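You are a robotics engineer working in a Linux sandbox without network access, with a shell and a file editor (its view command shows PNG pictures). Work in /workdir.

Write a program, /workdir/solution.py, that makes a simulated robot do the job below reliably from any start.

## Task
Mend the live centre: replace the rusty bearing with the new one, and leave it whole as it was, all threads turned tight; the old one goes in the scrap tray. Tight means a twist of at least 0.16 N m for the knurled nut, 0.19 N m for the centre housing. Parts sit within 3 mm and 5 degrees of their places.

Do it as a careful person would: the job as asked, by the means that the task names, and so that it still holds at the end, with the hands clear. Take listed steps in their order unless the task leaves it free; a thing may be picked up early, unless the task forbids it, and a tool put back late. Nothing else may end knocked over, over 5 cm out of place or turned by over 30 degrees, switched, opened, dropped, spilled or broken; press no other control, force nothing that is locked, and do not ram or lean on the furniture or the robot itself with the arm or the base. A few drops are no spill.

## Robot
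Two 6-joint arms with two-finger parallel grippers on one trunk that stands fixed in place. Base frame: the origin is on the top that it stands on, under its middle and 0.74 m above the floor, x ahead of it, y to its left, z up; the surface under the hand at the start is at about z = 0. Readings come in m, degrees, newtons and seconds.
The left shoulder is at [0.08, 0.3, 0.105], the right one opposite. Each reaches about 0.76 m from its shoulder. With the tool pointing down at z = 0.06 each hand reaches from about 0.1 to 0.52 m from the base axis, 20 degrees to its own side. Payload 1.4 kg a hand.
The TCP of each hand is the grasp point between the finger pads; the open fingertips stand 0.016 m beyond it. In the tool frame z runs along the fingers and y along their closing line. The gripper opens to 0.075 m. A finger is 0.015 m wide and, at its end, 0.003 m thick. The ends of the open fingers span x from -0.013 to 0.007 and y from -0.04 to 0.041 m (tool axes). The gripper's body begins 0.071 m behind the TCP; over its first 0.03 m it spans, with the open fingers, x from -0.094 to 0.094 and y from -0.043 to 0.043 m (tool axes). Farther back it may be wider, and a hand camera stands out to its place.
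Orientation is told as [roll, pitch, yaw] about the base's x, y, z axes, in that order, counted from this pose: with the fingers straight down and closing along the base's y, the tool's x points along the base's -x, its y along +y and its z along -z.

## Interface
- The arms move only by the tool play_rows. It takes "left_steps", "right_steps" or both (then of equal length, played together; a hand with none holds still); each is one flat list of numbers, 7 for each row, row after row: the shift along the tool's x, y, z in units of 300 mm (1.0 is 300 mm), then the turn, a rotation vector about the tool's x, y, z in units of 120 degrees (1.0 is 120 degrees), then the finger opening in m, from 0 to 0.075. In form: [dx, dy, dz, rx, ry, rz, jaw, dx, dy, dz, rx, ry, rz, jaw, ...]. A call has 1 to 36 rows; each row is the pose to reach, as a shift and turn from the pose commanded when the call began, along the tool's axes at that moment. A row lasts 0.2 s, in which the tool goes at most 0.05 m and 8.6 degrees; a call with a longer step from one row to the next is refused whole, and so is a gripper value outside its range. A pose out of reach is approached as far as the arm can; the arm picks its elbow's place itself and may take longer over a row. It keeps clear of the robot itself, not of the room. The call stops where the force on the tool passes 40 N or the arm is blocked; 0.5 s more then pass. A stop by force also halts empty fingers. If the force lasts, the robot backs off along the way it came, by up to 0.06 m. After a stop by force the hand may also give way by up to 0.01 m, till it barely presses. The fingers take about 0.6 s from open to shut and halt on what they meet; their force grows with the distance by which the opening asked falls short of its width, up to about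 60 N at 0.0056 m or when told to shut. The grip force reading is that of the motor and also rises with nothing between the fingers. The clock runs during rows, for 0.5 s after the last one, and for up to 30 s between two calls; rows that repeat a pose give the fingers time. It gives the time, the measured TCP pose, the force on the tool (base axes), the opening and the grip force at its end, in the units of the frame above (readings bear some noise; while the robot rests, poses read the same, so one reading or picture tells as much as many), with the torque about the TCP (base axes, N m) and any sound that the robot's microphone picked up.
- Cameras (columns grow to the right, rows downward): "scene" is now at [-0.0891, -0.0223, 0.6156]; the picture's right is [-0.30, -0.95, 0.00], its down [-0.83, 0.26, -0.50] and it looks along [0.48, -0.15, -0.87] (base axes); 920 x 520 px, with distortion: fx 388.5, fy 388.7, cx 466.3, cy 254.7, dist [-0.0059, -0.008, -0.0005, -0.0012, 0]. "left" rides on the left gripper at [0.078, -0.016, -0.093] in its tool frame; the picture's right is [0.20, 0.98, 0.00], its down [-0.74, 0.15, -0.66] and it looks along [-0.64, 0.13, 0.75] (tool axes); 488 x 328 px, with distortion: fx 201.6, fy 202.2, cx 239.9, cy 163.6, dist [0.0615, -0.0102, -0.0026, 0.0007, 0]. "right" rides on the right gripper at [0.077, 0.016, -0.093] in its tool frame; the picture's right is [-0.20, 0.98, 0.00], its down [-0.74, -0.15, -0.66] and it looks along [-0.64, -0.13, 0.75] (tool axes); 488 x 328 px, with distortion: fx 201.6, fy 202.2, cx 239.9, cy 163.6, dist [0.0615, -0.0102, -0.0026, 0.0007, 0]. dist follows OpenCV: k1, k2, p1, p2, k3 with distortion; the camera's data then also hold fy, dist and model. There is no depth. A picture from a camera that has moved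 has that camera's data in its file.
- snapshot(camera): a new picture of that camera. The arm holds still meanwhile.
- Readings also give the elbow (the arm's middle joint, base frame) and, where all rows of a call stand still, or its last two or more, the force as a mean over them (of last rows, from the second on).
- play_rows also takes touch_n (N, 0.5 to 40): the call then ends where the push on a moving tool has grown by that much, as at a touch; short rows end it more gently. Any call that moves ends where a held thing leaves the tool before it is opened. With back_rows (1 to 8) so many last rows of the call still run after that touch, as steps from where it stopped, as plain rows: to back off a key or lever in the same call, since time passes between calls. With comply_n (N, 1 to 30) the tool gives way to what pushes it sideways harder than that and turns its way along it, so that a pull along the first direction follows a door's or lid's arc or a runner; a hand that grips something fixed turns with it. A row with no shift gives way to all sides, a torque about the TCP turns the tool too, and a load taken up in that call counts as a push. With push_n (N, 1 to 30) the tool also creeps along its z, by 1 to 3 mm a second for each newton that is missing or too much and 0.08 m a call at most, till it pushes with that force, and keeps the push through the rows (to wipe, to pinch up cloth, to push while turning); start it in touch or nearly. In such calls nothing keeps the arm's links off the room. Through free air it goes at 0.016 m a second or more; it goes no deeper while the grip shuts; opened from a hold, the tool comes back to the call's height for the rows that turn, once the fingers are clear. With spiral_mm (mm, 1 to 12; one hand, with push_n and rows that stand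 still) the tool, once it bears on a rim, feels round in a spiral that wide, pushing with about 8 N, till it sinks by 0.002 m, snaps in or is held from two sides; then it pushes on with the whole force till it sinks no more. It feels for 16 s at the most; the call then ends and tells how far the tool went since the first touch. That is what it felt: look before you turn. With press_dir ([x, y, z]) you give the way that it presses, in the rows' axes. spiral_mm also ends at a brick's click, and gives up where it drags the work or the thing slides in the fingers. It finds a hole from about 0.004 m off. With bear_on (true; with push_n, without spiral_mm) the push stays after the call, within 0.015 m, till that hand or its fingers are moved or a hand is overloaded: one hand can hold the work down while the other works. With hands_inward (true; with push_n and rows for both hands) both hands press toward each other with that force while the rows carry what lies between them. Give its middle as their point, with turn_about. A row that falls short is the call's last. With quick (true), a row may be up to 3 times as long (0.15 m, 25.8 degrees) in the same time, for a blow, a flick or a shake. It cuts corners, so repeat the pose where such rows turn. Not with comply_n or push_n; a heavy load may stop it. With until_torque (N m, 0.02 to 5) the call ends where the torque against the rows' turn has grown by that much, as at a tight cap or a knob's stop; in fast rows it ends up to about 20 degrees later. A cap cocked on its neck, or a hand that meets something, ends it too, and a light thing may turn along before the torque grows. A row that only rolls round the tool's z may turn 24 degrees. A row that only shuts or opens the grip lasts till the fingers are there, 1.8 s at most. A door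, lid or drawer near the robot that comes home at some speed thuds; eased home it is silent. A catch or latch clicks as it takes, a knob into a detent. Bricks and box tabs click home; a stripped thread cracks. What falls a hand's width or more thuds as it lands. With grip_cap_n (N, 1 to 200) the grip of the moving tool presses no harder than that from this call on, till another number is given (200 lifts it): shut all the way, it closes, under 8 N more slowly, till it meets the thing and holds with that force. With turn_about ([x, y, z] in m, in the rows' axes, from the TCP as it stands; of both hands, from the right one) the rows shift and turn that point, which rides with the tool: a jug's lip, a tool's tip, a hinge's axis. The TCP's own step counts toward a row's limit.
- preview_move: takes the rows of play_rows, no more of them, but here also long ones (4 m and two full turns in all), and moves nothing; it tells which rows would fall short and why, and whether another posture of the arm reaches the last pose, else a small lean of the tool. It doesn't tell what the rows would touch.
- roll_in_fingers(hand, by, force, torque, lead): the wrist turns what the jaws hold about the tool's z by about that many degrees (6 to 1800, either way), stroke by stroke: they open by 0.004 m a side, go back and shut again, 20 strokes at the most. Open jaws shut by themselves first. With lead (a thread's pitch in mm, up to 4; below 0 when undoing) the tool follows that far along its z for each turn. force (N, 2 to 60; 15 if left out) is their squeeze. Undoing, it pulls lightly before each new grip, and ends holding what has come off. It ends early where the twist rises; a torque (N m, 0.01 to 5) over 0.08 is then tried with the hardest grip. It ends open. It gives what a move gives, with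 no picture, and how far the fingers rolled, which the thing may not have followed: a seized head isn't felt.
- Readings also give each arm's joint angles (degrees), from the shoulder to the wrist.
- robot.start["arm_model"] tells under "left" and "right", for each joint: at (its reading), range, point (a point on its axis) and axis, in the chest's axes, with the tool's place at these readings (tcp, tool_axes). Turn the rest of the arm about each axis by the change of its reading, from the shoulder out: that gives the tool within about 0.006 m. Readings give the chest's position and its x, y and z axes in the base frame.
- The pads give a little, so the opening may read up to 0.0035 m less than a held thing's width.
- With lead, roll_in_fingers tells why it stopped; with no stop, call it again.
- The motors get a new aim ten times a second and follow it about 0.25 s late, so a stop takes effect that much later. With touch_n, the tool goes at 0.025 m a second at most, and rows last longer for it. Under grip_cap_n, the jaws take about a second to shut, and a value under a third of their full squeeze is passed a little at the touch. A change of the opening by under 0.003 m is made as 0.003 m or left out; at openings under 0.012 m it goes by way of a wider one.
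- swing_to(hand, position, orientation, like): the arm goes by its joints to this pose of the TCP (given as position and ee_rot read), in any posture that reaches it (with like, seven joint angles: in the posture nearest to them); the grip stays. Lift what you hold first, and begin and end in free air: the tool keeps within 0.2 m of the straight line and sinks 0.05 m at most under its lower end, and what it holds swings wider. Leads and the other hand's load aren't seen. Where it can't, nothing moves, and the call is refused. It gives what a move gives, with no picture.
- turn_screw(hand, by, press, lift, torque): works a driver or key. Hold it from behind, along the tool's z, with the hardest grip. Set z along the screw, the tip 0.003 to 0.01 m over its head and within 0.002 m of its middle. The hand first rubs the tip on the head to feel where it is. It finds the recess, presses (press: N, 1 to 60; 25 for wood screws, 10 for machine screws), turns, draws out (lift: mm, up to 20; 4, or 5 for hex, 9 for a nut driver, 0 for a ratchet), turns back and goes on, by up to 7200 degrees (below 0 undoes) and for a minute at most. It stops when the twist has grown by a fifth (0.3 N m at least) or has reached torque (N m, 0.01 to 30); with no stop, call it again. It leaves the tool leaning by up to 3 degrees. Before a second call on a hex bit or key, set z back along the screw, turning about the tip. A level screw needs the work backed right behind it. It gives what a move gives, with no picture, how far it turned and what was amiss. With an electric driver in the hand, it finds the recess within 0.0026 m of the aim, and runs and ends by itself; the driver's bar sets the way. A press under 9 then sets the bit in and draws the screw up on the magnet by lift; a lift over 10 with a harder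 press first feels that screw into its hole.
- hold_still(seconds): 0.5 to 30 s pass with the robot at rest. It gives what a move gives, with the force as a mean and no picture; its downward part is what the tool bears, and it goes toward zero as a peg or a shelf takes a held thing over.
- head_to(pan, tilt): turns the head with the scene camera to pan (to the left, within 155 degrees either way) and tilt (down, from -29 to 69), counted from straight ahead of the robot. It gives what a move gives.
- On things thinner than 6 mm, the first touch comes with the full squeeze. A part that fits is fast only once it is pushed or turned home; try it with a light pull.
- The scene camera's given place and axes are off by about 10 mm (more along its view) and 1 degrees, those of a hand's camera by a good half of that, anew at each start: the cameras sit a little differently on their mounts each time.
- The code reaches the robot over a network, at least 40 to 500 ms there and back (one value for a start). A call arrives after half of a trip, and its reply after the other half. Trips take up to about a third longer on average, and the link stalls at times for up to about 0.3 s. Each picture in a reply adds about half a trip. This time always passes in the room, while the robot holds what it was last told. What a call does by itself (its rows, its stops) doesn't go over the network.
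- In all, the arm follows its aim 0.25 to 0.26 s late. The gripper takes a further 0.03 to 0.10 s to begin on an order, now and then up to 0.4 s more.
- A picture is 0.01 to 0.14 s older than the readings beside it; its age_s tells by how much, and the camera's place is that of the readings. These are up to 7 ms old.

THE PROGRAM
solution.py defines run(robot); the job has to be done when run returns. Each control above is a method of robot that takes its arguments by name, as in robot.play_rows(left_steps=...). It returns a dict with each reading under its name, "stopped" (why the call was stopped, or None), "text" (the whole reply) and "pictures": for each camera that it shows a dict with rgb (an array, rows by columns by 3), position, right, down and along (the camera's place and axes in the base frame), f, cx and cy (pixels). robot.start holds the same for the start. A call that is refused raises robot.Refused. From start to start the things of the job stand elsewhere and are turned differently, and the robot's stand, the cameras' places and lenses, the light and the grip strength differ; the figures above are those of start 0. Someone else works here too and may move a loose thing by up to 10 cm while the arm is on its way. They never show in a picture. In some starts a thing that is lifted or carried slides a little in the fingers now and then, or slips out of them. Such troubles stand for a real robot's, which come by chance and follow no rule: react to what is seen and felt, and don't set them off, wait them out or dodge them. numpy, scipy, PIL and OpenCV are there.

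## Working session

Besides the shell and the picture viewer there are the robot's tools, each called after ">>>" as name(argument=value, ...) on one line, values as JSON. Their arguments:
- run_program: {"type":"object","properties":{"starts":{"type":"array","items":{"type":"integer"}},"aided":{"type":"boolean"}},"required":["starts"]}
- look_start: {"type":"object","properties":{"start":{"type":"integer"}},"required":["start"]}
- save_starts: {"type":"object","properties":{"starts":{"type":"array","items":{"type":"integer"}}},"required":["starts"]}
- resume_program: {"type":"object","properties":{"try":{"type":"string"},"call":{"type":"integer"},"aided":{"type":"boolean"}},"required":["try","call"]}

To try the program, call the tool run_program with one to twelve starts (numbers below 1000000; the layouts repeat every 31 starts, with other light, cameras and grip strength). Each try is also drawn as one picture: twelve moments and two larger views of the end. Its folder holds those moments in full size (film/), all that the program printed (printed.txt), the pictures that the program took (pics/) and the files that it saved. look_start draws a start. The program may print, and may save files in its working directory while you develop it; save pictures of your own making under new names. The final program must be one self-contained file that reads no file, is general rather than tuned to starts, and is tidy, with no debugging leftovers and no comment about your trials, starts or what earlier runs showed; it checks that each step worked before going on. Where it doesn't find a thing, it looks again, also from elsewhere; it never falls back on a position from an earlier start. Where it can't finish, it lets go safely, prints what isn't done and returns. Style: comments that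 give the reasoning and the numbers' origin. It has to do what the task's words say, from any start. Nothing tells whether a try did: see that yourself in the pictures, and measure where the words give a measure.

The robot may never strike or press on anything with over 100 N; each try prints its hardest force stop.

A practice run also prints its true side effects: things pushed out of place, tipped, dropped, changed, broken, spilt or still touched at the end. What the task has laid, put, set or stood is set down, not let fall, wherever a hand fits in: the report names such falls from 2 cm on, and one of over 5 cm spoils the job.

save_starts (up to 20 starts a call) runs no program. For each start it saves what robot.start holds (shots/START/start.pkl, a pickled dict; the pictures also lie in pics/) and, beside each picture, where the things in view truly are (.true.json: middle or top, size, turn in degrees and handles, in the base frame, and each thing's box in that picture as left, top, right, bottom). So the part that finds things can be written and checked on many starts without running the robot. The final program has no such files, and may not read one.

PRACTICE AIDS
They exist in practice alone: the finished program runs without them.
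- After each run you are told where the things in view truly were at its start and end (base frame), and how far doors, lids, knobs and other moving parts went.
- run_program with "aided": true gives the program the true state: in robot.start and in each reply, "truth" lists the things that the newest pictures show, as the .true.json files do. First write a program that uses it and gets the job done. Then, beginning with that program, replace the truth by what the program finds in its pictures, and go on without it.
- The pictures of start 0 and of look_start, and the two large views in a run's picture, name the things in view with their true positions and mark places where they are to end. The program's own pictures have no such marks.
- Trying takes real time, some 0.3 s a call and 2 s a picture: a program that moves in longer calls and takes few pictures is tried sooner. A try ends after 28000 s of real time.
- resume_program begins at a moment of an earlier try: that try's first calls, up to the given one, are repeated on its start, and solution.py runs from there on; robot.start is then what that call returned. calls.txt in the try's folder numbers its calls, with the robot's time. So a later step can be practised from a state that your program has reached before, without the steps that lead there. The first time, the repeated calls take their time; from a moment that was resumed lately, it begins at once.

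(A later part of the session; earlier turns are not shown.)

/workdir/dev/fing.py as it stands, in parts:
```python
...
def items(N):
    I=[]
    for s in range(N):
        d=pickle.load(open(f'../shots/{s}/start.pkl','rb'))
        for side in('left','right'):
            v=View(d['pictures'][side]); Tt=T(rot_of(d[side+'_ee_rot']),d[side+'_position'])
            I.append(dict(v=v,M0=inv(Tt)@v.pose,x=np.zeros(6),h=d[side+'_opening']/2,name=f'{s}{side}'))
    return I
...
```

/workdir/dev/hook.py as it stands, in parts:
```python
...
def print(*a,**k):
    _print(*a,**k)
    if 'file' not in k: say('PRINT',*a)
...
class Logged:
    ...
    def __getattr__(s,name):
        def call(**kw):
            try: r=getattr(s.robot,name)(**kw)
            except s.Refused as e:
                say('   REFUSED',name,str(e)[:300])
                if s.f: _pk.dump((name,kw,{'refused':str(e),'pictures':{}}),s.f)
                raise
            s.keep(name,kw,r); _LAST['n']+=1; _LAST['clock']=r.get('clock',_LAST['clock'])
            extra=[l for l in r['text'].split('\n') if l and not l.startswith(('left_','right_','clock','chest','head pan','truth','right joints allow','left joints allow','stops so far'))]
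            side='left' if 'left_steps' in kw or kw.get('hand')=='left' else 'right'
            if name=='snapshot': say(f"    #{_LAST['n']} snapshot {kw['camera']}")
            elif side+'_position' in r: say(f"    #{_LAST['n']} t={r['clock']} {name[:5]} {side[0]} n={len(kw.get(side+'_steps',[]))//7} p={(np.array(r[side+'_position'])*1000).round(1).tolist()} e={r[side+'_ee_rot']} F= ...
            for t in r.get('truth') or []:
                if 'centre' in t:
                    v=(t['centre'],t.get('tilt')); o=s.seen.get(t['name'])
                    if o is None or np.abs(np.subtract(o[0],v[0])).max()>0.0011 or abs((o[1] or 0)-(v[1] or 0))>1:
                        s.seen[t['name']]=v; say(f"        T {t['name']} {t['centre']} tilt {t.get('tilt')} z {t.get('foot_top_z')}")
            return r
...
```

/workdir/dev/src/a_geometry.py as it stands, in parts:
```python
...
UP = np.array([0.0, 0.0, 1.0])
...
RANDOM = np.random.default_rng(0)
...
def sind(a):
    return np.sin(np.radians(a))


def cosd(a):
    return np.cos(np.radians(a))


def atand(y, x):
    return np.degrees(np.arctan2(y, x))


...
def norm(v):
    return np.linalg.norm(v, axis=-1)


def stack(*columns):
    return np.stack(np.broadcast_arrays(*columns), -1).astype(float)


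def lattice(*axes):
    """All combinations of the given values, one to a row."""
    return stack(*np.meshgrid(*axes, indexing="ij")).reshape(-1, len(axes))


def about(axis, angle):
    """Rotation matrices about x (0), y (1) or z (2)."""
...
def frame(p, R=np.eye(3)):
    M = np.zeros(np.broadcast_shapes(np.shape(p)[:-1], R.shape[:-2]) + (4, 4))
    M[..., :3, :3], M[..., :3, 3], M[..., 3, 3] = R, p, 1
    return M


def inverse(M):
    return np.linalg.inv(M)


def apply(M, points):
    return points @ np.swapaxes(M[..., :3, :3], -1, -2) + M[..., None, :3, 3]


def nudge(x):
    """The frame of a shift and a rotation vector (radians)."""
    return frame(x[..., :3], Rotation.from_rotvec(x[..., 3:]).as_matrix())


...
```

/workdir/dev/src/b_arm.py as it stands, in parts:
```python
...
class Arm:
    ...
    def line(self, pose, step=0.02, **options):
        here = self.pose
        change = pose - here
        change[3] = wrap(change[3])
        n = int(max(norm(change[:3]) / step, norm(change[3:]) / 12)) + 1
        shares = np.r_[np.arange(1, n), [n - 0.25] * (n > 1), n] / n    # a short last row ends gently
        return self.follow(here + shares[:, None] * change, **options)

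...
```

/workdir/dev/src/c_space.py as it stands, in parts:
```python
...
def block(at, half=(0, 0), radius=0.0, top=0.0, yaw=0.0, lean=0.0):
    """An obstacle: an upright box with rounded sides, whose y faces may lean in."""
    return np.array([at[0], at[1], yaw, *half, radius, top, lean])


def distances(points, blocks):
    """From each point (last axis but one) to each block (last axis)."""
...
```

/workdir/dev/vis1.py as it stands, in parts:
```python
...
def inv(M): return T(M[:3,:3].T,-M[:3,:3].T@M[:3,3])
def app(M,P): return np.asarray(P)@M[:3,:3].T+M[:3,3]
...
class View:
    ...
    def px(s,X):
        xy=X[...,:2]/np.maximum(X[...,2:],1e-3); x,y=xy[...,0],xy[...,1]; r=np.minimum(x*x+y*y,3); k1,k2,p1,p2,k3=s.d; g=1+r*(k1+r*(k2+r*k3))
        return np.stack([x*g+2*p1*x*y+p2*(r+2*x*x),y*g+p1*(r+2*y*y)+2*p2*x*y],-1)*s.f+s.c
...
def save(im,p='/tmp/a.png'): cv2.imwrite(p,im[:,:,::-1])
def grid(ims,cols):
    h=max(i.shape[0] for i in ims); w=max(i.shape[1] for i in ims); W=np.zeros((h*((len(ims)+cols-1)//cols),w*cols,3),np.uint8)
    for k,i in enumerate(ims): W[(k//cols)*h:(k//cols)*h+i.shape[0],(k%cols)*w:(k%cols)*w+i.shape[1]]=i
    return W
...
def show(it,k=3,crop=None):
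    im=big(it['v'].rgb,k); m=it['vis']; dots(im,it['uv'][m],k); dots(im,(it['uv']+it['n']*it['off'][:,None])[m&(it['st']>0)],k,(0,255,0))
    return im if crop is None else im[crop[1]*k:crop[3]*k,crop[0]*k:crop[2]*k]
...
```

View /tmp/a.png

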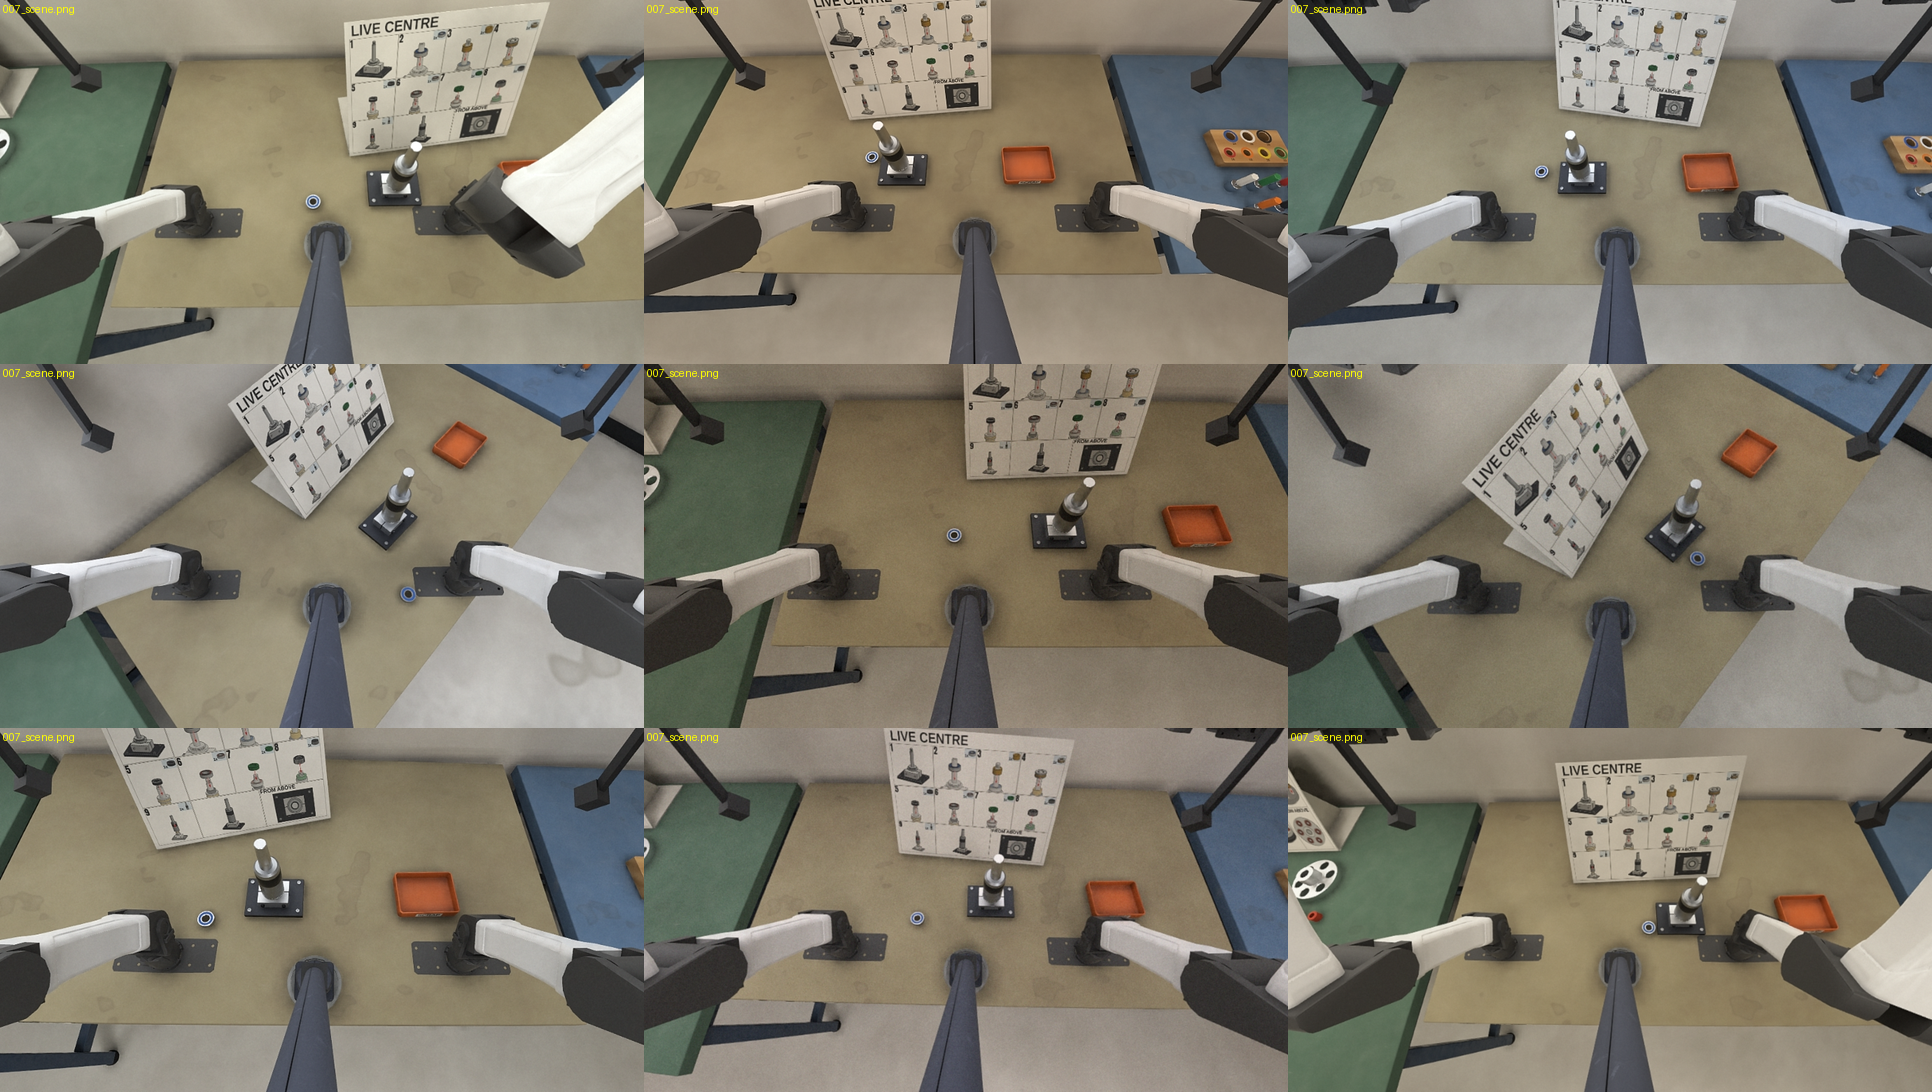

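```bash
cd /workdir; cat > dev/logs.py <<'E'
import pickle,cv2,glob
def load(d):
    f=open(d.rstrip('/')+'/log.pkl','rb'); L=[]
    while True:
        try: n,kw,r=pickle.load(f)
        except Exception: return L
        r['pictures']={k:{**v,'rgb':cv2.imdecode(v['rgb'],-1)} for k,v in r['pictures'].items()}; L.append((n,kw,r))
E
cat > /tmp/t.py <<'E'
import sys; sys.path.insert(0,'/workdir/dev')
import vis1 as V, numpy as np, cv2, logs
ims=[]
for s in(4,5):
    L=logs.load(f'runs/017_start{s}'); v=V.View(L[-1][2]['pictures']['scene']); k=0.001
    y,x=np.meshgrid(np.arange(.6,-.6,-k),np.arange(.6,-.15,-k)); uv=v.px(V.app(V.inv(v.pose),np.stack([x,y,0*x],-1))).astype(np.float32)
    im=cv2.remap(v.rgb,uv[...,0],uv[...,1],cv2.INTER_CUBIC)
    for g in np.arange(-.6,.61,.1):
        p=int(round((.6-g)/k)); cv2.line(im,(p,0),(p,2000),(255,255,0) if abs(g)<1e-6 else (0,200,200),1); cv2.line(im,(0,p),(2000,p),(255,255,0) if abs(g)<1e-6 else (0,200,200),1)
    ims.append(im)
V.save(V.grid(ims,1))
E
python3 /tmp/t.py
```

```text
(no output)
```

View /tmp/a.png

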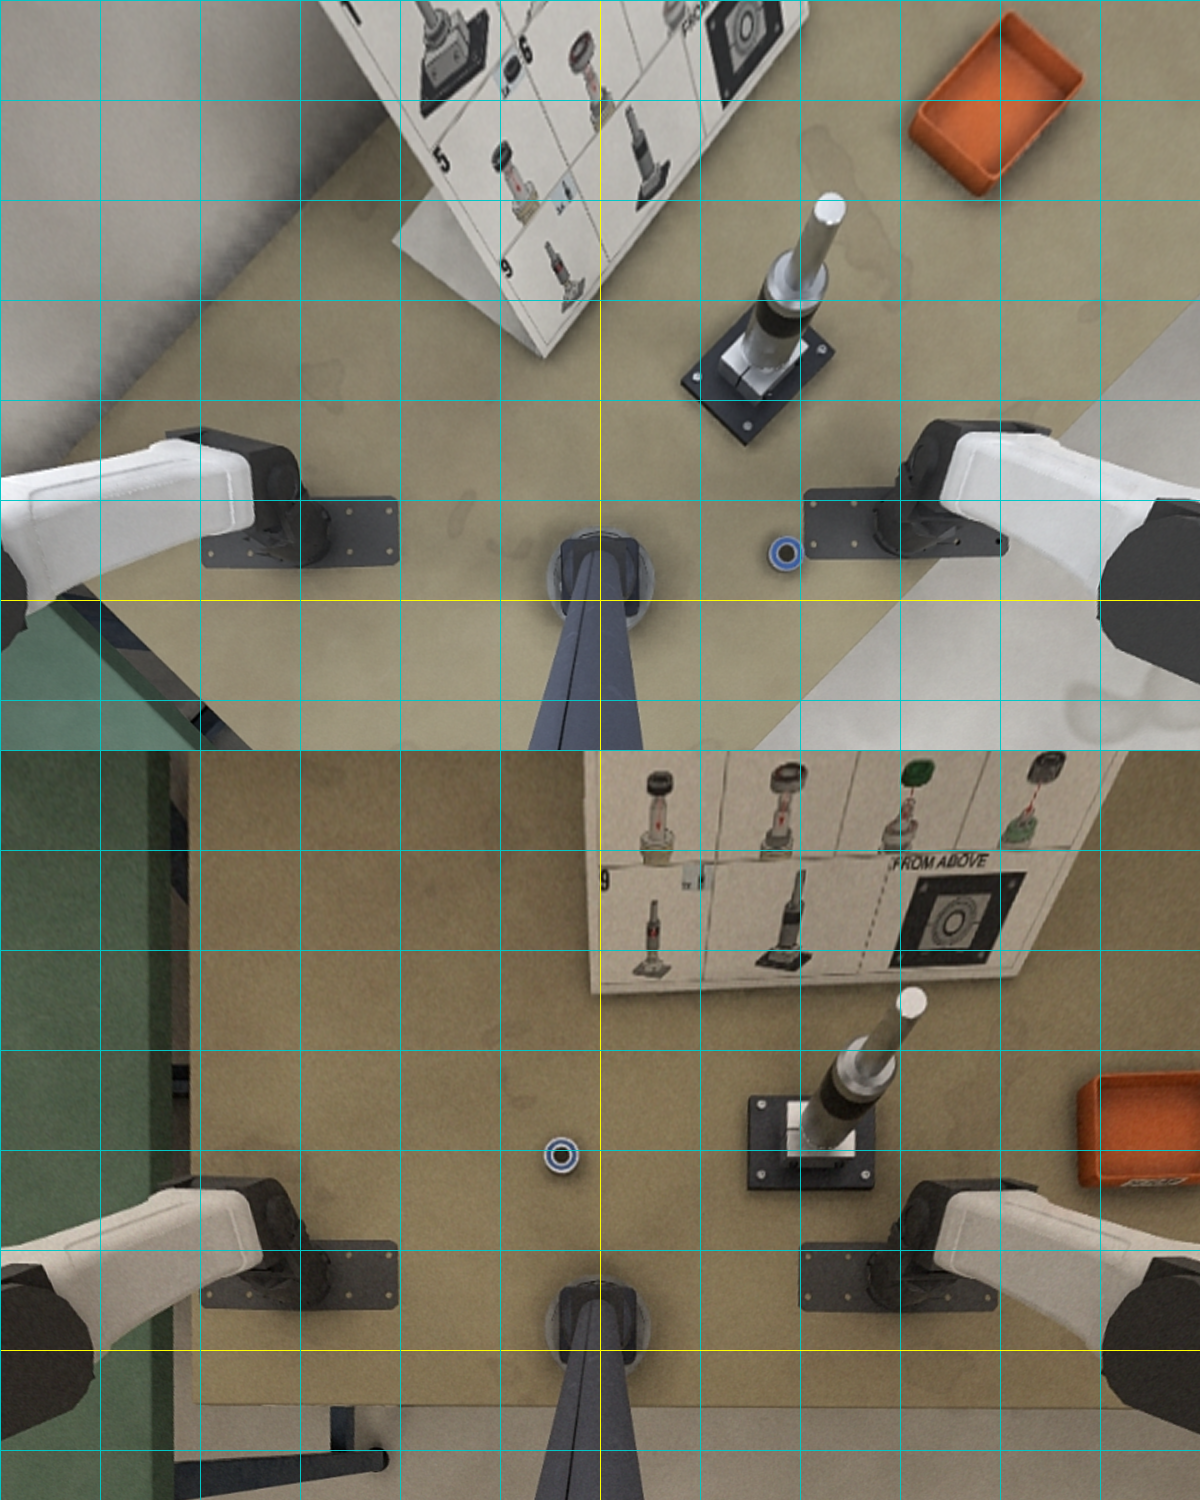

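```bash
cd /workdir/dev/src
cat > d_vision.py <<'E'
from c_space import *


# ---------------------------------------------------------------- seeing

# What an outline point expects: any change, a darker or a lighter inside, or bare table outside.
ANY, DARK, LIGHT, TABLE = 0, 1, -1, 2
# A tint is the log of a colour over the table's, as lightness, red against blue, and green.
# Taken so, it is the same under every light and colour cast.
TINT_AXES = np.array([[1 / 3, 1 / 3, 1 / 3], [1, 0, -1], [-0.5, 1, -0.5]], np.float32)


def likeness(tints, tint, slack):
    return np.exp(-0.5 * (((tints - np.float32(tint)) / np.float32(slack)) ** 2).sum(-1))


class View:
    """A picture with the frame of its camera."""

    def __init__(self, picture):
        axes, _, turn = np.linalg.svd(np.array([picture[k] for k in ("right", "down", "along")], float).T)
        self.frame = frame(np.array(picture["position"], float), axes @ turn)
        self.focal = np.array([picture["f"], picture.get("fy", picture["f"])])
        self.centre = np.array([picture["cx"], picture["cy"]])
        self.lens = picture.get("dist", [0] * 5)
        self.rgb = cv2.GaussianBlur(picture["rgb"].astype(np.float32), (0, 0), 0.6)
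        self.tints = np.log(cv2.GaussianBlur(self.rgb, (0, 0), 0.6) + 8) @ TINT_AXES.T
        self.layers = np.dstack([self.tints, np.zeros_like(self.tints[..., 0])])    # fourth: is it table?
        self.open = np.ones(self.rgb.shape[:2], np.float32)                         # 0 behind the hand

    def pixels(self, points):
        """Where points of the camera's frame show."""
        depth = np.maximum(points[..., 2], 1e-3)
        x, y = points[..., 0] / depth, points[..., 1] / depth
        k1, k2, p1, p2, k3 = self.lens
        r = np.minimum(x * x + y * y, 3)
        gain = 1 + r * (k1 + r * (k2 + r * k3))
        return stack(x * gain + 2 * p1 * x * y + p2 * (r + 2 * x * x),
                     y * gain + 2 * p2 * x * y + p1 * (r + 2 * y * y)) * self.focal + self.centre

    def project(self, points):
        return self.pixels(apply(inverse(self.frame), points))

    def sample(self, image, pixels):
        flat = pixels.reshape(-1, 2).astype(np.float32)
        rows = np.resize(flat, (len(flat) // 1000 + 1, 1000, 2))    # remap wants a picture's shape
        values = cv2.remap(image, rows, None, cv2.INTER_LINEAR, borderMode=cv2.BORDER_CONSTANT)
        return values.reshape(-1, *image.shape[2:])[:len(flat)].reshape(pixels.shape[:-1] + image.shape[2:])

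    def shows(self, pixels):
        return self.sample(cv2.erode(self.open, np.ones((5, 5)), borderValue=0), pixels) > 0.5

    def hide(self, points):
        """Marks the hull of these points of the camera's frame as hidden."""
        cv2.fillConvexPoly(self.open, cv2.convexHull(self.pixels(points).clip(-4e3, 4e3).astype(np.int32)), 0)

    def learn_table(self, points):
        """Takes the table's colour from points of which most lie on it."""
        pixels = self.project(points)
        pixels = pixels[self.shows(pixels)]
        if len(pixels):
            self.layers[..., :3] = self.tints - np.median(self.sample(self.tints, pixels), 0)
            self.layers[..., 3] = likeness(self.layers[..., :3], (-0.05, 0, 0), (0.4, 0.11, 0.06))

    def outline(self, placed, edges):
        """The pixels of outline points and their outward normals in the picture."""
        at, along, out = (self.pixels(apply(placed, edges[:, :3] + 1e-4 * step))
                          for step in (0, edges[:, 3:6], edges[:, 6:9]))
        normal = (along - at)[..., ::-1] * [1, -1]
        normal *= (np.sign(((out - at) * normal).sum(-1)) / (norm(normal) + 1e-12))[..., None]
        return at, normal

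    def nearest_edges(self, at, normal, kind, reach):
        """How many pixels along each normal the best edge lies, and how strong it is."""
        t = np.arange(-reach - 1, reach + 1.01, 0.5)
        line, beside = at[:, None] + normal[:, None] * t[:, None], (normal[:, ::-1] * [1, -1])[:, None]
        profile = sum(self.sample(self.rgb, line + k * beside) for k in (-1, 0, 1)) / 3
        slope, t, kind = profile[:, 2:] - profile[:, :-2], t[2:-2], kind[:, None]
        rise = np.where(np.abs(kind) == 1, kind * slope.mean(-1), np.sqrt((slope ** 2).mean(-1)))
        before, peak, after = rise[:, :-2], rise[:, 1:-1], rise[:, 2:]
        merit = np.sqrt(np.maximum(peak, 0)) * np.exp(-(t / reach) ** 2) * (peak >= before) * (peak > after)
        best = np.arange(len(at)), merit.argmax(1)
        shift = t[best[1]] + 0.25 * (before - after)[best] / np.minimum((before - 2 * peak + after)[best], -1e-6)
        found = (merit[best] > 0) & (peak[best] > 2.5)                  # grain stays below 2.5 grey levels
        return np.where(found, shift, 0), np.where(found, peak[best], 0)


def straight(a, b, out, n, kind, margin=0.08):
    """Outline points, as rows of place, direction, outward direction and kind."""
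    a, b = np.array(a, float), np.array(b, float)
    return np.c_[a + (b - a) * np.linspace(margin, 1 - margin, n)[:, None], np.tile([*(b - a) / norm(b - a), *out, kind], (n, 1))]


def circle(radius, z, n, first=0, last=None):
    angles = np.linspace(first, first + 360 - 360 / n if last is None else last, n)
    return stack(radius * cosd(angles), radius * sind(angles), z)


def arc(radius, z, first, last, n, kind, out=(1, 0)):
    radial = circle(1, 0, n, first, last)
    return np.c_[radial * radius + z * UP, np.cross(UP, radial), radial * out[0] + UP * out[1], np.full(n, kind)]


def flanks(eye, radius, bottom, top, n, kind):
    angle = np.degrees(np.arccos(radius / max(norm(eye[:2]), radius)))
    return np.vstack([straight(e * radius + UP * bottom, e * radius + UP * top, e, n, kind)
                      for e in circle(1, 0, 2, -angle, angle)])


def box_outline(eye, half, top, bottom, n, kind):
    """Against its ground a box shows the lower edges of its near sides and the upper of the others."""
    sides = []
    for k, out in enumerate(circle(1, 0, 4)):
        middle = out * half[k % 2] + UP * (bottom if eye @ out > half[k % 2] else top)
        along = np.cross(UP, out) * half[1 - k % 2]
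        sides.append(straight(middle - along, middle + along, out, n, kind))
    return np.vstack(sides)


def unhidden(edges, eye, blocks):
    rays = edges[:, None, :3] + (eye - edges[:, None, :3]) * np.linspace(0.02, 0.6, 30)[:, None]
    return edges[distances(rays, blocks).min((1, 2)) > 0]


@dataclass
class Shape:
    """How a thing looks: its outline as seen from an eye point, and spots of a known tint."""
    outline: callable
    spots: np.ndarray = None
    tint: tuple = (0, 0, 0)
    slack: tuple = (0.5, 0.3, 0.15)
    round: bool = False

    def facing(self, placed):
        """A round thing's frame is turned so that its x points to the camera."""
        if not self.round:
            return placed
        eye = -(placed[..., None, :3, 3] @ placed[..., :3, :3])[..., 0, :]
        return placed @ frame(np.zeros(3), about(2, atand(eye[..., 1], eye[..., 0])))


@dataclass
class Match:
    values: np.ndarray
    doubt: np.ndarray
    outline: float                          # the share of the outline that lies on an edge
    contrast: float                         # 1 if all of it parts the colours that it should
    colour: float                           # 1 if all spots have the right tint

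    @property
    def merit(self):
        return min(self.outline, 1.5 * self.contrast, 2 * self.colour)


def colour_score(view, shape, placed):
    if shape.spots is None:
        return np.ones(placed.shape[:-2])
    pixels = view.pixels(apply(placed, shape.spots))
    shown = view.shows(pixels)
    like = likeness(view.sample(view.layers, pixels)[..., :3], shape.tint, shape.slack)
    return (like * shown).sum(-1) / np.maximum(shown.sum(-1), len(shape.spots) / 2)


def contrast_score(view, edges, placed, gap):
    at, normal = view.outline(placed, edges)
    step = view.sample(view.layers, at + gap * normal) - view.sample(view.layers, at - gap * normal)
    kind, shown = edges[:, 9], view.shows(at)
    score = np.select([kind == TABLE, kind == ANY], [step[..., 3] / 0.8, norm(step[..., :3]) / 0.5], kind * step[..., 0] / 0.5)
    return (score.clip(-1, 1) * shown).sum(-1) / np.maximum(shown.sum(-1), len(edges) / 2)


def match(view, shape, place, guess, doubt, gap=3.0, tries=600):
    """Fits a shape to the picture; place(values) gives its frames in the camera's.

    A random search within the doubt (a covariance, or deviations) finds it to a pixel or two;
    least squares on the nearest edges, weighed against the guess, then settles it.
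    """
    doubt = np.diag(np.square(doubt)) if np.ndim(doubt) == 1 else doubt
    values, trust, root = np.array(guess, float), np.linalg.inv(doubt), np.linalg.cholesky(doubt)

    def edges_at(values):
        return shape.outline(inverse(shape.facing(place(values)))[:3, 3])

    for scale, share in ((1.3, 1), (0.5, 0.8), (0.2, 0.6)):
        some = values + scale * RANDOM.normal(size=(int(tries * share ** 2), len(values))) @ root.T
        some[0] = values
        placed = shape.facing(place(some))
        score = contrast_score(view, edges_at(values), placed, max(gap * share, 1.3)) + 0.5 * colour_score(view, shape, placed)
        values = some[np.argmax(score - 0.006 * ((some - guess) @ trust * (some - guess)).sum(1))]
    for reach in (gap + 0.5, gap, 2, 1.5, 1.5):
        edges = edges_at(values)
        at, normal = view.outline(shape.facing(place(values)), edges)
        shown = view.shows(at)
        shift, strength = view.nearest_edges(at, normal, edges[:, 9], reach)
        # Neighbours err alike, so an outline counts as 40 points good to half a pixel.
        weight = shown * np.minimum(strength / 10, 1) / (1 + (shift / (0.25 * reach + 0.1)) ** 2) * 40 / len(edges) / 0.25
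        steps = 1e-3 * np.sqrt(np.diag(doubt))
        shifted = view.pixels(apply(shape.facing(place(values + np.diag(steps))), edges[:, :3]))
        slopes = ((shifted - at) * normal).sum(-1) / steps[:, None]
        after = np.linalg.inv(slopes * weight @ slopes.T + trust)
        values = values + after @ (slopes * weight @ shift - trust @ (values - guess))
    placed, on_edge = shape.facing(place(values)), (np.abs(shift) < 0.8) & (strength > 0) & shown
    view.drawn = getattr(view, "drawn", []) + [(at[shown], on_edge[shown])]  #DEV
    return Match(values, after, on_edge.sum() / max(shown.sum(), len(edges) / 2),
                 float(contrast_score(view, edges, placed, 2.0)), float(colour_score(view, shape, placed)))


def standing(view):
    """place() for things that stand upright at [x, y, z, yaw]."""
    return lambda v: inverse(view.frame) @ frame(v[..., :3], about(2, v[..., 3]))


def sweep(view, shape, places, doubt, gap=2.0, keep=4):
    """The best match among many [x, y, z, yaw], sifted by colour first and by outline next."""
    place = standing(view)
    colour = np.concatenate([colour_score(view, shape, shape.facing(place(some)))
                             for some in np.array_split(places, len(places) // 20000 + 1)])
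    order = np.argsort(-colour)[:3000]
    places, placed = places[order], shape.facing(place(places[order]))
    score = contrast_score(view, shape.outline(np.array([0.2 * shape.round, 0, 0.5])), placed, gap + 0.5) + 0.5 * colour[order]
    matches = []
    for _ in range(keep):
        best = places[np.argmax(score)]
        matches.append(match(view, shape, place, best, doubt, gap, tries=300))
        score[norm(places[:, :2] - best[:2]) < 0.025] = -9
    return max(matches, key=lambda m: m.outline + m.contrast + m.colour)
E
cat > e_things.py <<'E'
from d_vision import *


# ---------------------------------------------------------------- the things, as measured in pictures

PITCH = 0.0015                              # of both threads
SHAFT_TOP = 0.126
TIP = 0.016                                 # the fingertips stand this far beyond the TCP
PLATE, PLATE_TOP = (0.045, 0.062), 0.010
CLAMP, CLAMP_TOP = (0.026, 0.032), 0.034
TRAY, TRAY_TOP, TRAY_FLOOR = (0.065, 0.050), 0.025, 0.004
LEAFLET, LEAFLET_TOP, LEAFLET_LEAN = (0.210, 0.0965), 0.265, 20
FOOT = (0.035, 0.100)                       # the plate under each arm
BORE = 0.008


@dataclass(eq=False)
class Part:
    """A ring of the stack.  Its frame is in the middle of its underside."""
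    name: str
    radius: float
    height: float
    seat: float                             # the height of its underside when it is in place
    tint: tuple                             # of the band halfway across its top
    turns: float = 0                        # of its thread
    mounted: bool = True                    # on the shaft
    spot: np.ndarray = None                 # where it was last seen on the table
    weight = 0.0

    @property
    def balls(self):
        return np.array([[0, 0, self.height / 2, self.radius]])

    @property
    def width(self):
        return 2 * self.radius

    def shape(self, ground=TABLE, on_shaft=False):
        r, h = self.radius, self.height
        edges = [arc(r, 0, -80, 80, 14, ground), arc(r, h, 100, 260, 14, ground), arc(r, h, -80, 80, 8, ANY)]
        if on_shaft:                        # the shaft hides the far side
            edges[1:2] = arc(r, h, 95, 130, 4, ANY), arc(r, h, -130, -95, 4, ANY)
        elif ground == ANY:
            edges.append(arc(BORE, h, 0, 340, 12, ANY))
        spots = circle((r + BORE) / 2, h, 12, -120, 120) if on_shaft else circle((r + BORE) / 2, h, 12)
        return Shape(lambda eye: np.vstack(edges), spots, self.tint, round=True)


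class Housing(Part):
    weight = 7.5
    SHANK, BAND, SHOULDER = 0.011, (0.051, 0.079), 0.093

    @property
    def balls(self):
        return np.array([[0, 0, z, self.radius + 0.003] for z in (0.02, 0.05, 0.08)])

    @property
    def width(self):
        return 2 * self.SHANK

    def shape(self, ground=TABLE, on_shaft=False):
        r, (low, high) = self.radius, self.BAND

        def outline(eye):
            return np.vstack([flanks(eye, r, low, high, 8, DARK), arc(r, low, -70, 70, 14, DARK, (0, -1)),
                              arc(r, high, -70, 70, 14, DARK, (0, 1)), arc(self.SHANK, self.height, 0, 330, 12, ANY),
                              flanks(eye, self.SHANK, self.SHOULDER + 0.01, self.height, 8, ANY)])
        spots = np.vstack([circle(r, z, 5, -60, 60) for z in (low + 0.007, high - 0.007)])
        return Shape(outline, spots, self.tint, round=True)


def parts():
    """The housing, the rings from the top down as the leaflet shows them, and the new bearing."""
    return [Housing("centre housing", 0.0235, 0.156, 0.046, (-0.9, -0.2, 0), turns=3.3),
            Part("knurled nut", 0.015, 0.012, 0.115, (-0.7, -0.4, -0.05), turns=6.1),
            Part("green seal", 0.014, 0.008, 0.106, (-0.3, -0.6, 0.5)),
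            Part("red bearing", 0.016, 0.009, 0.097, (0, 0.3, -0.3)),
            Part("distance ring", 0.012, 0.008, 0.089, (-0.8, -0.4, -0.05)),
            Part("thrust race", 0.016, 0.012, 0.077, (0.4, -0.3, -0.05)),
            Part("brass spacer", 0.013, 0.014, 0.063, (-0.1, 0.9, 0.15)),
            Part("rusty bearing", 0.0175, 0.011, 0.052, (-0.5, 0.6, -0.2)),
            Part("new bearing", 0.0175, 0.011, 0.052, (0.1, -0.8, -0.05), mounted=False)]


def fixture_outline(eye):
    """The dark plate and the bright top of the clamp, where the live centre does not hide them."""
    column = [block((0, 0), radius=0.026, top=0.14), block((0, 0), radius=0.013, top=0.2)]
    clamp = block((0, 0), CLAMP, 0.002, CLAMP_TOP + 0.001)
    return np.vstack([unhidden(box_outline(eye, PLATE, PLATE_TOP, 0, 16, TABLE), eye, column + [clamp]),
                      unhidden(box_outline(eye, CLAMP, CLAMP_TOP, CLAMP_TOP, 10, LIGHT), eye, column)])


def on_leaflet(across, up):
    """A point of the leaflet's front, whose frame has its y pointing away from the reader."""
    return stack(across * LEAFLET[0], (up - 1) * LEAFLET[1], up * LEAFLET_TOP)


def leaflet_outline(eye):
    return np.vstack([straight(on_leaflet(-1, 0), on_leaflet(1, 0), (0, -1, 0), 24, TABLE, 0.02)]
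                     + [straight(on_leaflet(s, 0), on_leaflet(s, 0.7), (s, 0, 0), 10, ANY) for s in (-1, 1)])


def feet_outline(eye):
    """The robot's two foot plates, without the stretches that the arms hide."""
    edges = box_outline(eye, FOOT, 0.002, 0.002, 20, TABLE)
    edges = edges[(edges[:, 1] > 0.05) | (edges[:, 0] < -0.03) & (edges[:, 1] < -0.04)]
    edges[:, :2] += (0.06, -0.3)
    return np.vstack([edges, edges * [1, -1, 1, 1, -1, 1, 1, -1, 1, 1]])


def finger_points(opening, side, points):
    """Points of a finger, given in mm with y counted from its pad."""
    return (np.array(points) / 1000 + [0, opening / 2, 0]) * [1, side, 1]


def fingers_outline(opening):
    edges = []
    for side in (-1, 1):
        tip, pad, heel, back, knee, root = finger_points(opening, side, [
            (5.1, 2.8, 16), (5.1, 0, 16), (-7.7, 0, 16), (-42.8, 1.5, -25), (5.1, 7.6, -10.9), (5.1, 21.9, -45)])
        out = np.array([0, side, 0])
        edges += [straight(tip, knee, out, 10, DARK), straight(knee, root, out, 14, DARK), straight(tip, pad, UP, 3, DARK, 0.35),
                  straight(pad, heel, -out, 4, DARK, 0.25), straight(heel, back, -out, 14, DARK)]
    return np.vstack(edges)


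FIXTURE = Shape(fixture_outline, lattice([-0.03, 0, 0.03], [-0.052, 0.052], [PLATE_TOP]) * [0.8, 0.9, 1], (-0.9, -0.45, -0.05))
SCRAP_TRAY = Shape(lambda eye: box_outline(eye, TRAY, TRAY_TOP, 0.002, 10, TABLE),
                   lattice([-0.048, 0, 0.048], [-0.034, 0, 0.034], [0.015]), (-0.2, 1.1, -0.2), (0.5, 0.45, 0.2))
LEAFLET_FRONT = Shape(leaflet_outline, on_leaflet(*lattice(np.linspace(-0.93, 0.93, 8), [0.04, 0.3]).T), (0.45, -0.25, -0.05), (0.4, 0.15, 0.08))
E
cd /workdir; cat > dev/viz.py <<'E'
import cv2, numpy as np
def draw(v,k=1,crop=None,only=None):
    im=cv2.resize(v.rgb.clip(0,255).astype(np.uint8),None,fx=k,fy=k,interpolation=cv2.INTER_CUBIC)
    D=getattr(v,'drawn',[]); D=D if only is None else [D[i] for i in only]
    for at,ok in D:
        for a,o in zip(np.round(((at+0.5)*k-0.5)*16).astype(np.int32),ok): cv2.circle(im,(int(a[0]),int(a[1])),int(16*max(0.8,k/3)),(0,255,0) if o else (255,0,255),-1,cv2.LINE_AA,4)
    return im if crop is None else im[int(crop[1]*k):int(crop[3]*k),int(crop[0]*k):int(crop[2]*k)]
def grid(ims,cols):
    h=max(i.shape[0] for i in ims); w=max(i.shape[1] for i in ims); W=np.zeros((h*((len(ims)+cols-1)//cols),w*cols,3),np.uint8)
    for k,i in enumerate(ims): W[(k//cols)*h:(k//cols)*h+i.shape[0],(k%cols)*w:(k%cols)*w+i.shape[1]]=i
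    return W
def save(im,p='/tmp/a.png'): cv2.imwrite(p,im[:,:,::-1])
E
cat > /tmp/t.py <<'E'
import sys,time; sys.path[:0]=['/workdir/dev','/workdir/dev/src']
from e_things import *
import logs,viz
np.set_printoptions(precision=2,suppress=True,linewidth=200)
ims=[]
for s in range(12):
    L=logs.load(f'runs/017_start{s}'); T={}
    for n,kw,r in L:
        for t in r.get('truth') or []: T[t['name']]=t
    t0=time.time(); v=View(L[-1][2]['pictures']['scene']); v.learn_table(lattice(np.arange(0.1,0.25,.01),np.arange(-.3,.3,.01),[0]))
    F=v.frame; m=match(v,Shape(feet_outline),lambda x:inverse(F@nudge(x)),np.zeros(6),[.008,.008,.014]+[.014]*3,gap=4,tries=2500); v.frame=F@nudge(m.values)
    g=lambda m:f'{m.outline:.2f}/{m.contrast:.2f}/{m.colour:.2f}'
    o=[g(m)]; t1=time.time()
    xs,ys=np.arange(-.1,.55,.004),np.arange(-.7,.7,.004)
    for name,sh,P,d,gap in(('centre housing',FIXTURE,lattice(xs[::2],ys[::2],[0],np.arange(0,180,15)),[.004,.004,.001,5],2.5),('scrap tray',SCRAP_TRAY,lattice(xs[::3],ys[::3],[0],np.arange(0,180,15)),[.008,.008,.001,7],3),('leaflet',LEAFLET_FRONT,lattice(np.arange(.15,.65,.012),np.arange(-.5,.5,.025),[0],np.arange(-170,11,4)),[.012,.02,.001,3],3.5),('new bearing',parts()[-1].shape(),lattice(xs,ys,[0],[0]),[.003,.003,.001,1],1.5)):
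        m=sweep(v,sh,P,d,gap); t=T[name]
        pl=sh.facing(standing(v)(m.values)); tint=np.median(v.sample(v.layers,v.pixels(apply(pl,sh.spots))),0)[:3]
        o.append(f"| {g(m)} {((m.values[:2]-t['centre'][:2])*1000).round()} {(m.values[3]-t['yaw']+90)%180-90:.1f} {tint}")
    print(s,*o,round(t1-t0,1),round(time.time()-t1,1))
    ims.append(viz.draw(v,1,(100,0,820,400)))
    if s==4: ims.append((np.dstack([v.layers[...,3]]*3)*255).astype(np.uint8)[:400,100:820])
viz.save(viz.grid(ims[:9],3))
E
python3 /tmp/t.py
```

```text
0 0.95/0.94/1.00 | 1.00/0.92/0.78 [0. 0.] -89.8 [-0.67 -0.36 -0.09] | 0.33/0.22/0.06 [-9. 56.] 33.9 [-0.34 -0.25 -0.07] | 1.00/0.76/0.50 [ 172. -252.] 52.3 [ 0.1  -0.1  -0.04] | 0.81/0.98/0.78 [0. 0.] -71.0 [-0.   -0.66 -0.12] 0.2 1.2
1 0.98/0.99/1.00 | 0.99/0.98/0.63 [1. 0.] -90.0 [-0.45 -0.38 -0.08] | 0.60/0.83/0.61 [ 0. -0.] 0.4 [-0.24  0.65 -0.16] | 0.75/0.83/0.78 [5. 2.] -0.6 [ 0.35 -0.21 -0.05] | 0.33/0.18/0.87 [ -87. -755.] 68.0 [-0.05 -0.68 -0.06] 0.1 1.1
2 1.00/1.00/1.00 | 1.00/0.96/0.74 [ 1. -0.] -89.7 [-0.55 -0.36 -0.09] | 0.42/0.60/0.43 [0. 1.] -0.1 [-0.37  0.73 -0.15] | 0.69/0.58/0.64 [ 132. -239.] 62.4 [ 0.19 -0.17 -0.05] | 0.92/0.99/0.81 [-0. -0.] -82.0 [ 0.01 -0.63 -0.1 ] 0.1 1.2
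3 1.00/1.00/1.00 | 1.00/0.95/0.75 [1. 0.] 89.8 [-0.56 -0.38 -0.08] | 0.78/0.56/0.60 [10. -1.] 0.3 [-0.31  0.74 -0.15] | 0.73/0.80/0.70 [ 6. -0.] -0.3 [ 0.31 -0.19 -0.05] | 0.25/0.16/0.84 [-112. -778.] -61.0 [-0.07 -0.66 -0.06] 0.1 1.1
4 1.00/0.85/1.00 | 1.00/0.97/0.72 [1. 1.] 89.9 [-0.81 -0.36 -0.08] | 0.95/0.79/0.73 [0. 1.] -0.2 [-0.34  0.81 -0.15] | 0.61/0.31/0.87 [ 85. 125.] 20.4 [ 0.39 -0.19 -0.05] | 0.92/0.88/0.78 [1. 1.] 73.0 [-0.14 -0.85 -0.11] 0.1 1.1
5 1.00/1.00/1.00 | 1.00/0.90/0.73 [ 1. -0.] -89.9 [-0.68 -0.37 -0.1 ] | 0.90/0.51/0.65 [ 3. -3.] 0.1 [-0.46  0.79 -0.14] | 0.86/0.62/0.76 [ 178. -239.] 60.9 [ 0.22 -0.18 -0.05] | 0.89/0.98/0.79 [ 1. -0.] -51.0 [ 0.03 -0.67 -0.12] 0.1 1.0
6 1.00/0.93/1.00 | 1.00/0.98/0.73 [0. 0.] 89.9 [-0.73 -0.36 -0.08] | 0.68/0.88/0.75 [-2.  2.] -0.4 [-0.34  0.86 -0.14] | 0.66/0.33/0.85 [-10.  73.] 70.0 [ 0.41 -0.19 -0.05] | 0.94/1.00/0.78 [0. 0.] 3.0 [-0.14 -0.88 -0.11] 0.1 1.1
7 1.00/0.93/1.00 | 1.00/0.97/0.68 [1. 0.] 90.0 [-0.69 -0.35 -0.07] | 0.93/0.70/0.76 [ 2. -1.] -0.2 [-0.28  0.83 -0.15] | 0.75/0.61/0.50 [326. -30.] 44.3 [ 0.18 -0.09 -0.01] | 0.89/0.92/0.78 [ 1. -0.] -69.0 [-0.1  -0.72 -0.12] 0.1 1.1
8 1.00/1.00/1.00 | 1.00/0.97/0.69 [ 1. -0.] 89.8 [-0.5  -0.38 -0.08] | 0.75/0.74/0.59 [ 1. -0.] 0.3 [-0.34  0.7  -0.16] | 0.71/0.63/0.85 [114. 227.] -72.2 [ 0.32 -0.18 -0.04] | 0.94/0.93/0.88 [1. 0.] 67.0 [-0.01 -0.77 -0.11] 0.1 1.0
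9 1.00/0.99/1.00 | 0.98/0.96/0.74 [0. 0.] -90.0 [-0.55 -0.37 -0.09] | 0.60/0.59/0.66 [ 9. -1.] 0.3 [-0.39  0.82 -0.15] | 0.74/0.51/0.80 [206. 188.] -72.4 [ 0.32 -0.19 -0.05] | 0.92/1.00/0.69 [0. 0.] -16.0 [ 0.12 -0.58 -0.11] 0.1 1.0
10 1.00/0.97/1.00 | 0.98/0.87/0.82 [-0.  1.] 90.0 [-0.74 -0.35 -0.09] | 0.55/0.48/0.66 [ 6. -1.] 0.8 [-0.42  0.82 -0.15] | 0.59/0.51/0.80 [110. 153.] -81.1 [ 0.25 -0.19 -0.05] | 0.83/0.86/0.71 [1. 0.] -68.0 [ 0.06 -0.58 -0.12] 0.1 1.1
11 1.00/0.97/1.00 | 1.00/0.93/0.82 [ 1. -0.] -89.9 [-0.75 -0.37 -0.09] | 0.33/0.52/0.57 [ 1. -1.] 0.6 [-0.44  0.77 -0.16] | 0.75/0.49/0.75 [ 170. -237.] 67.3 [ 0.25 -0.18 -0.05] | 0.92/1.00/0.81 [0. 0.] -26.0 [-0.01 -0.69 -0.12] 0.1 1.1
```

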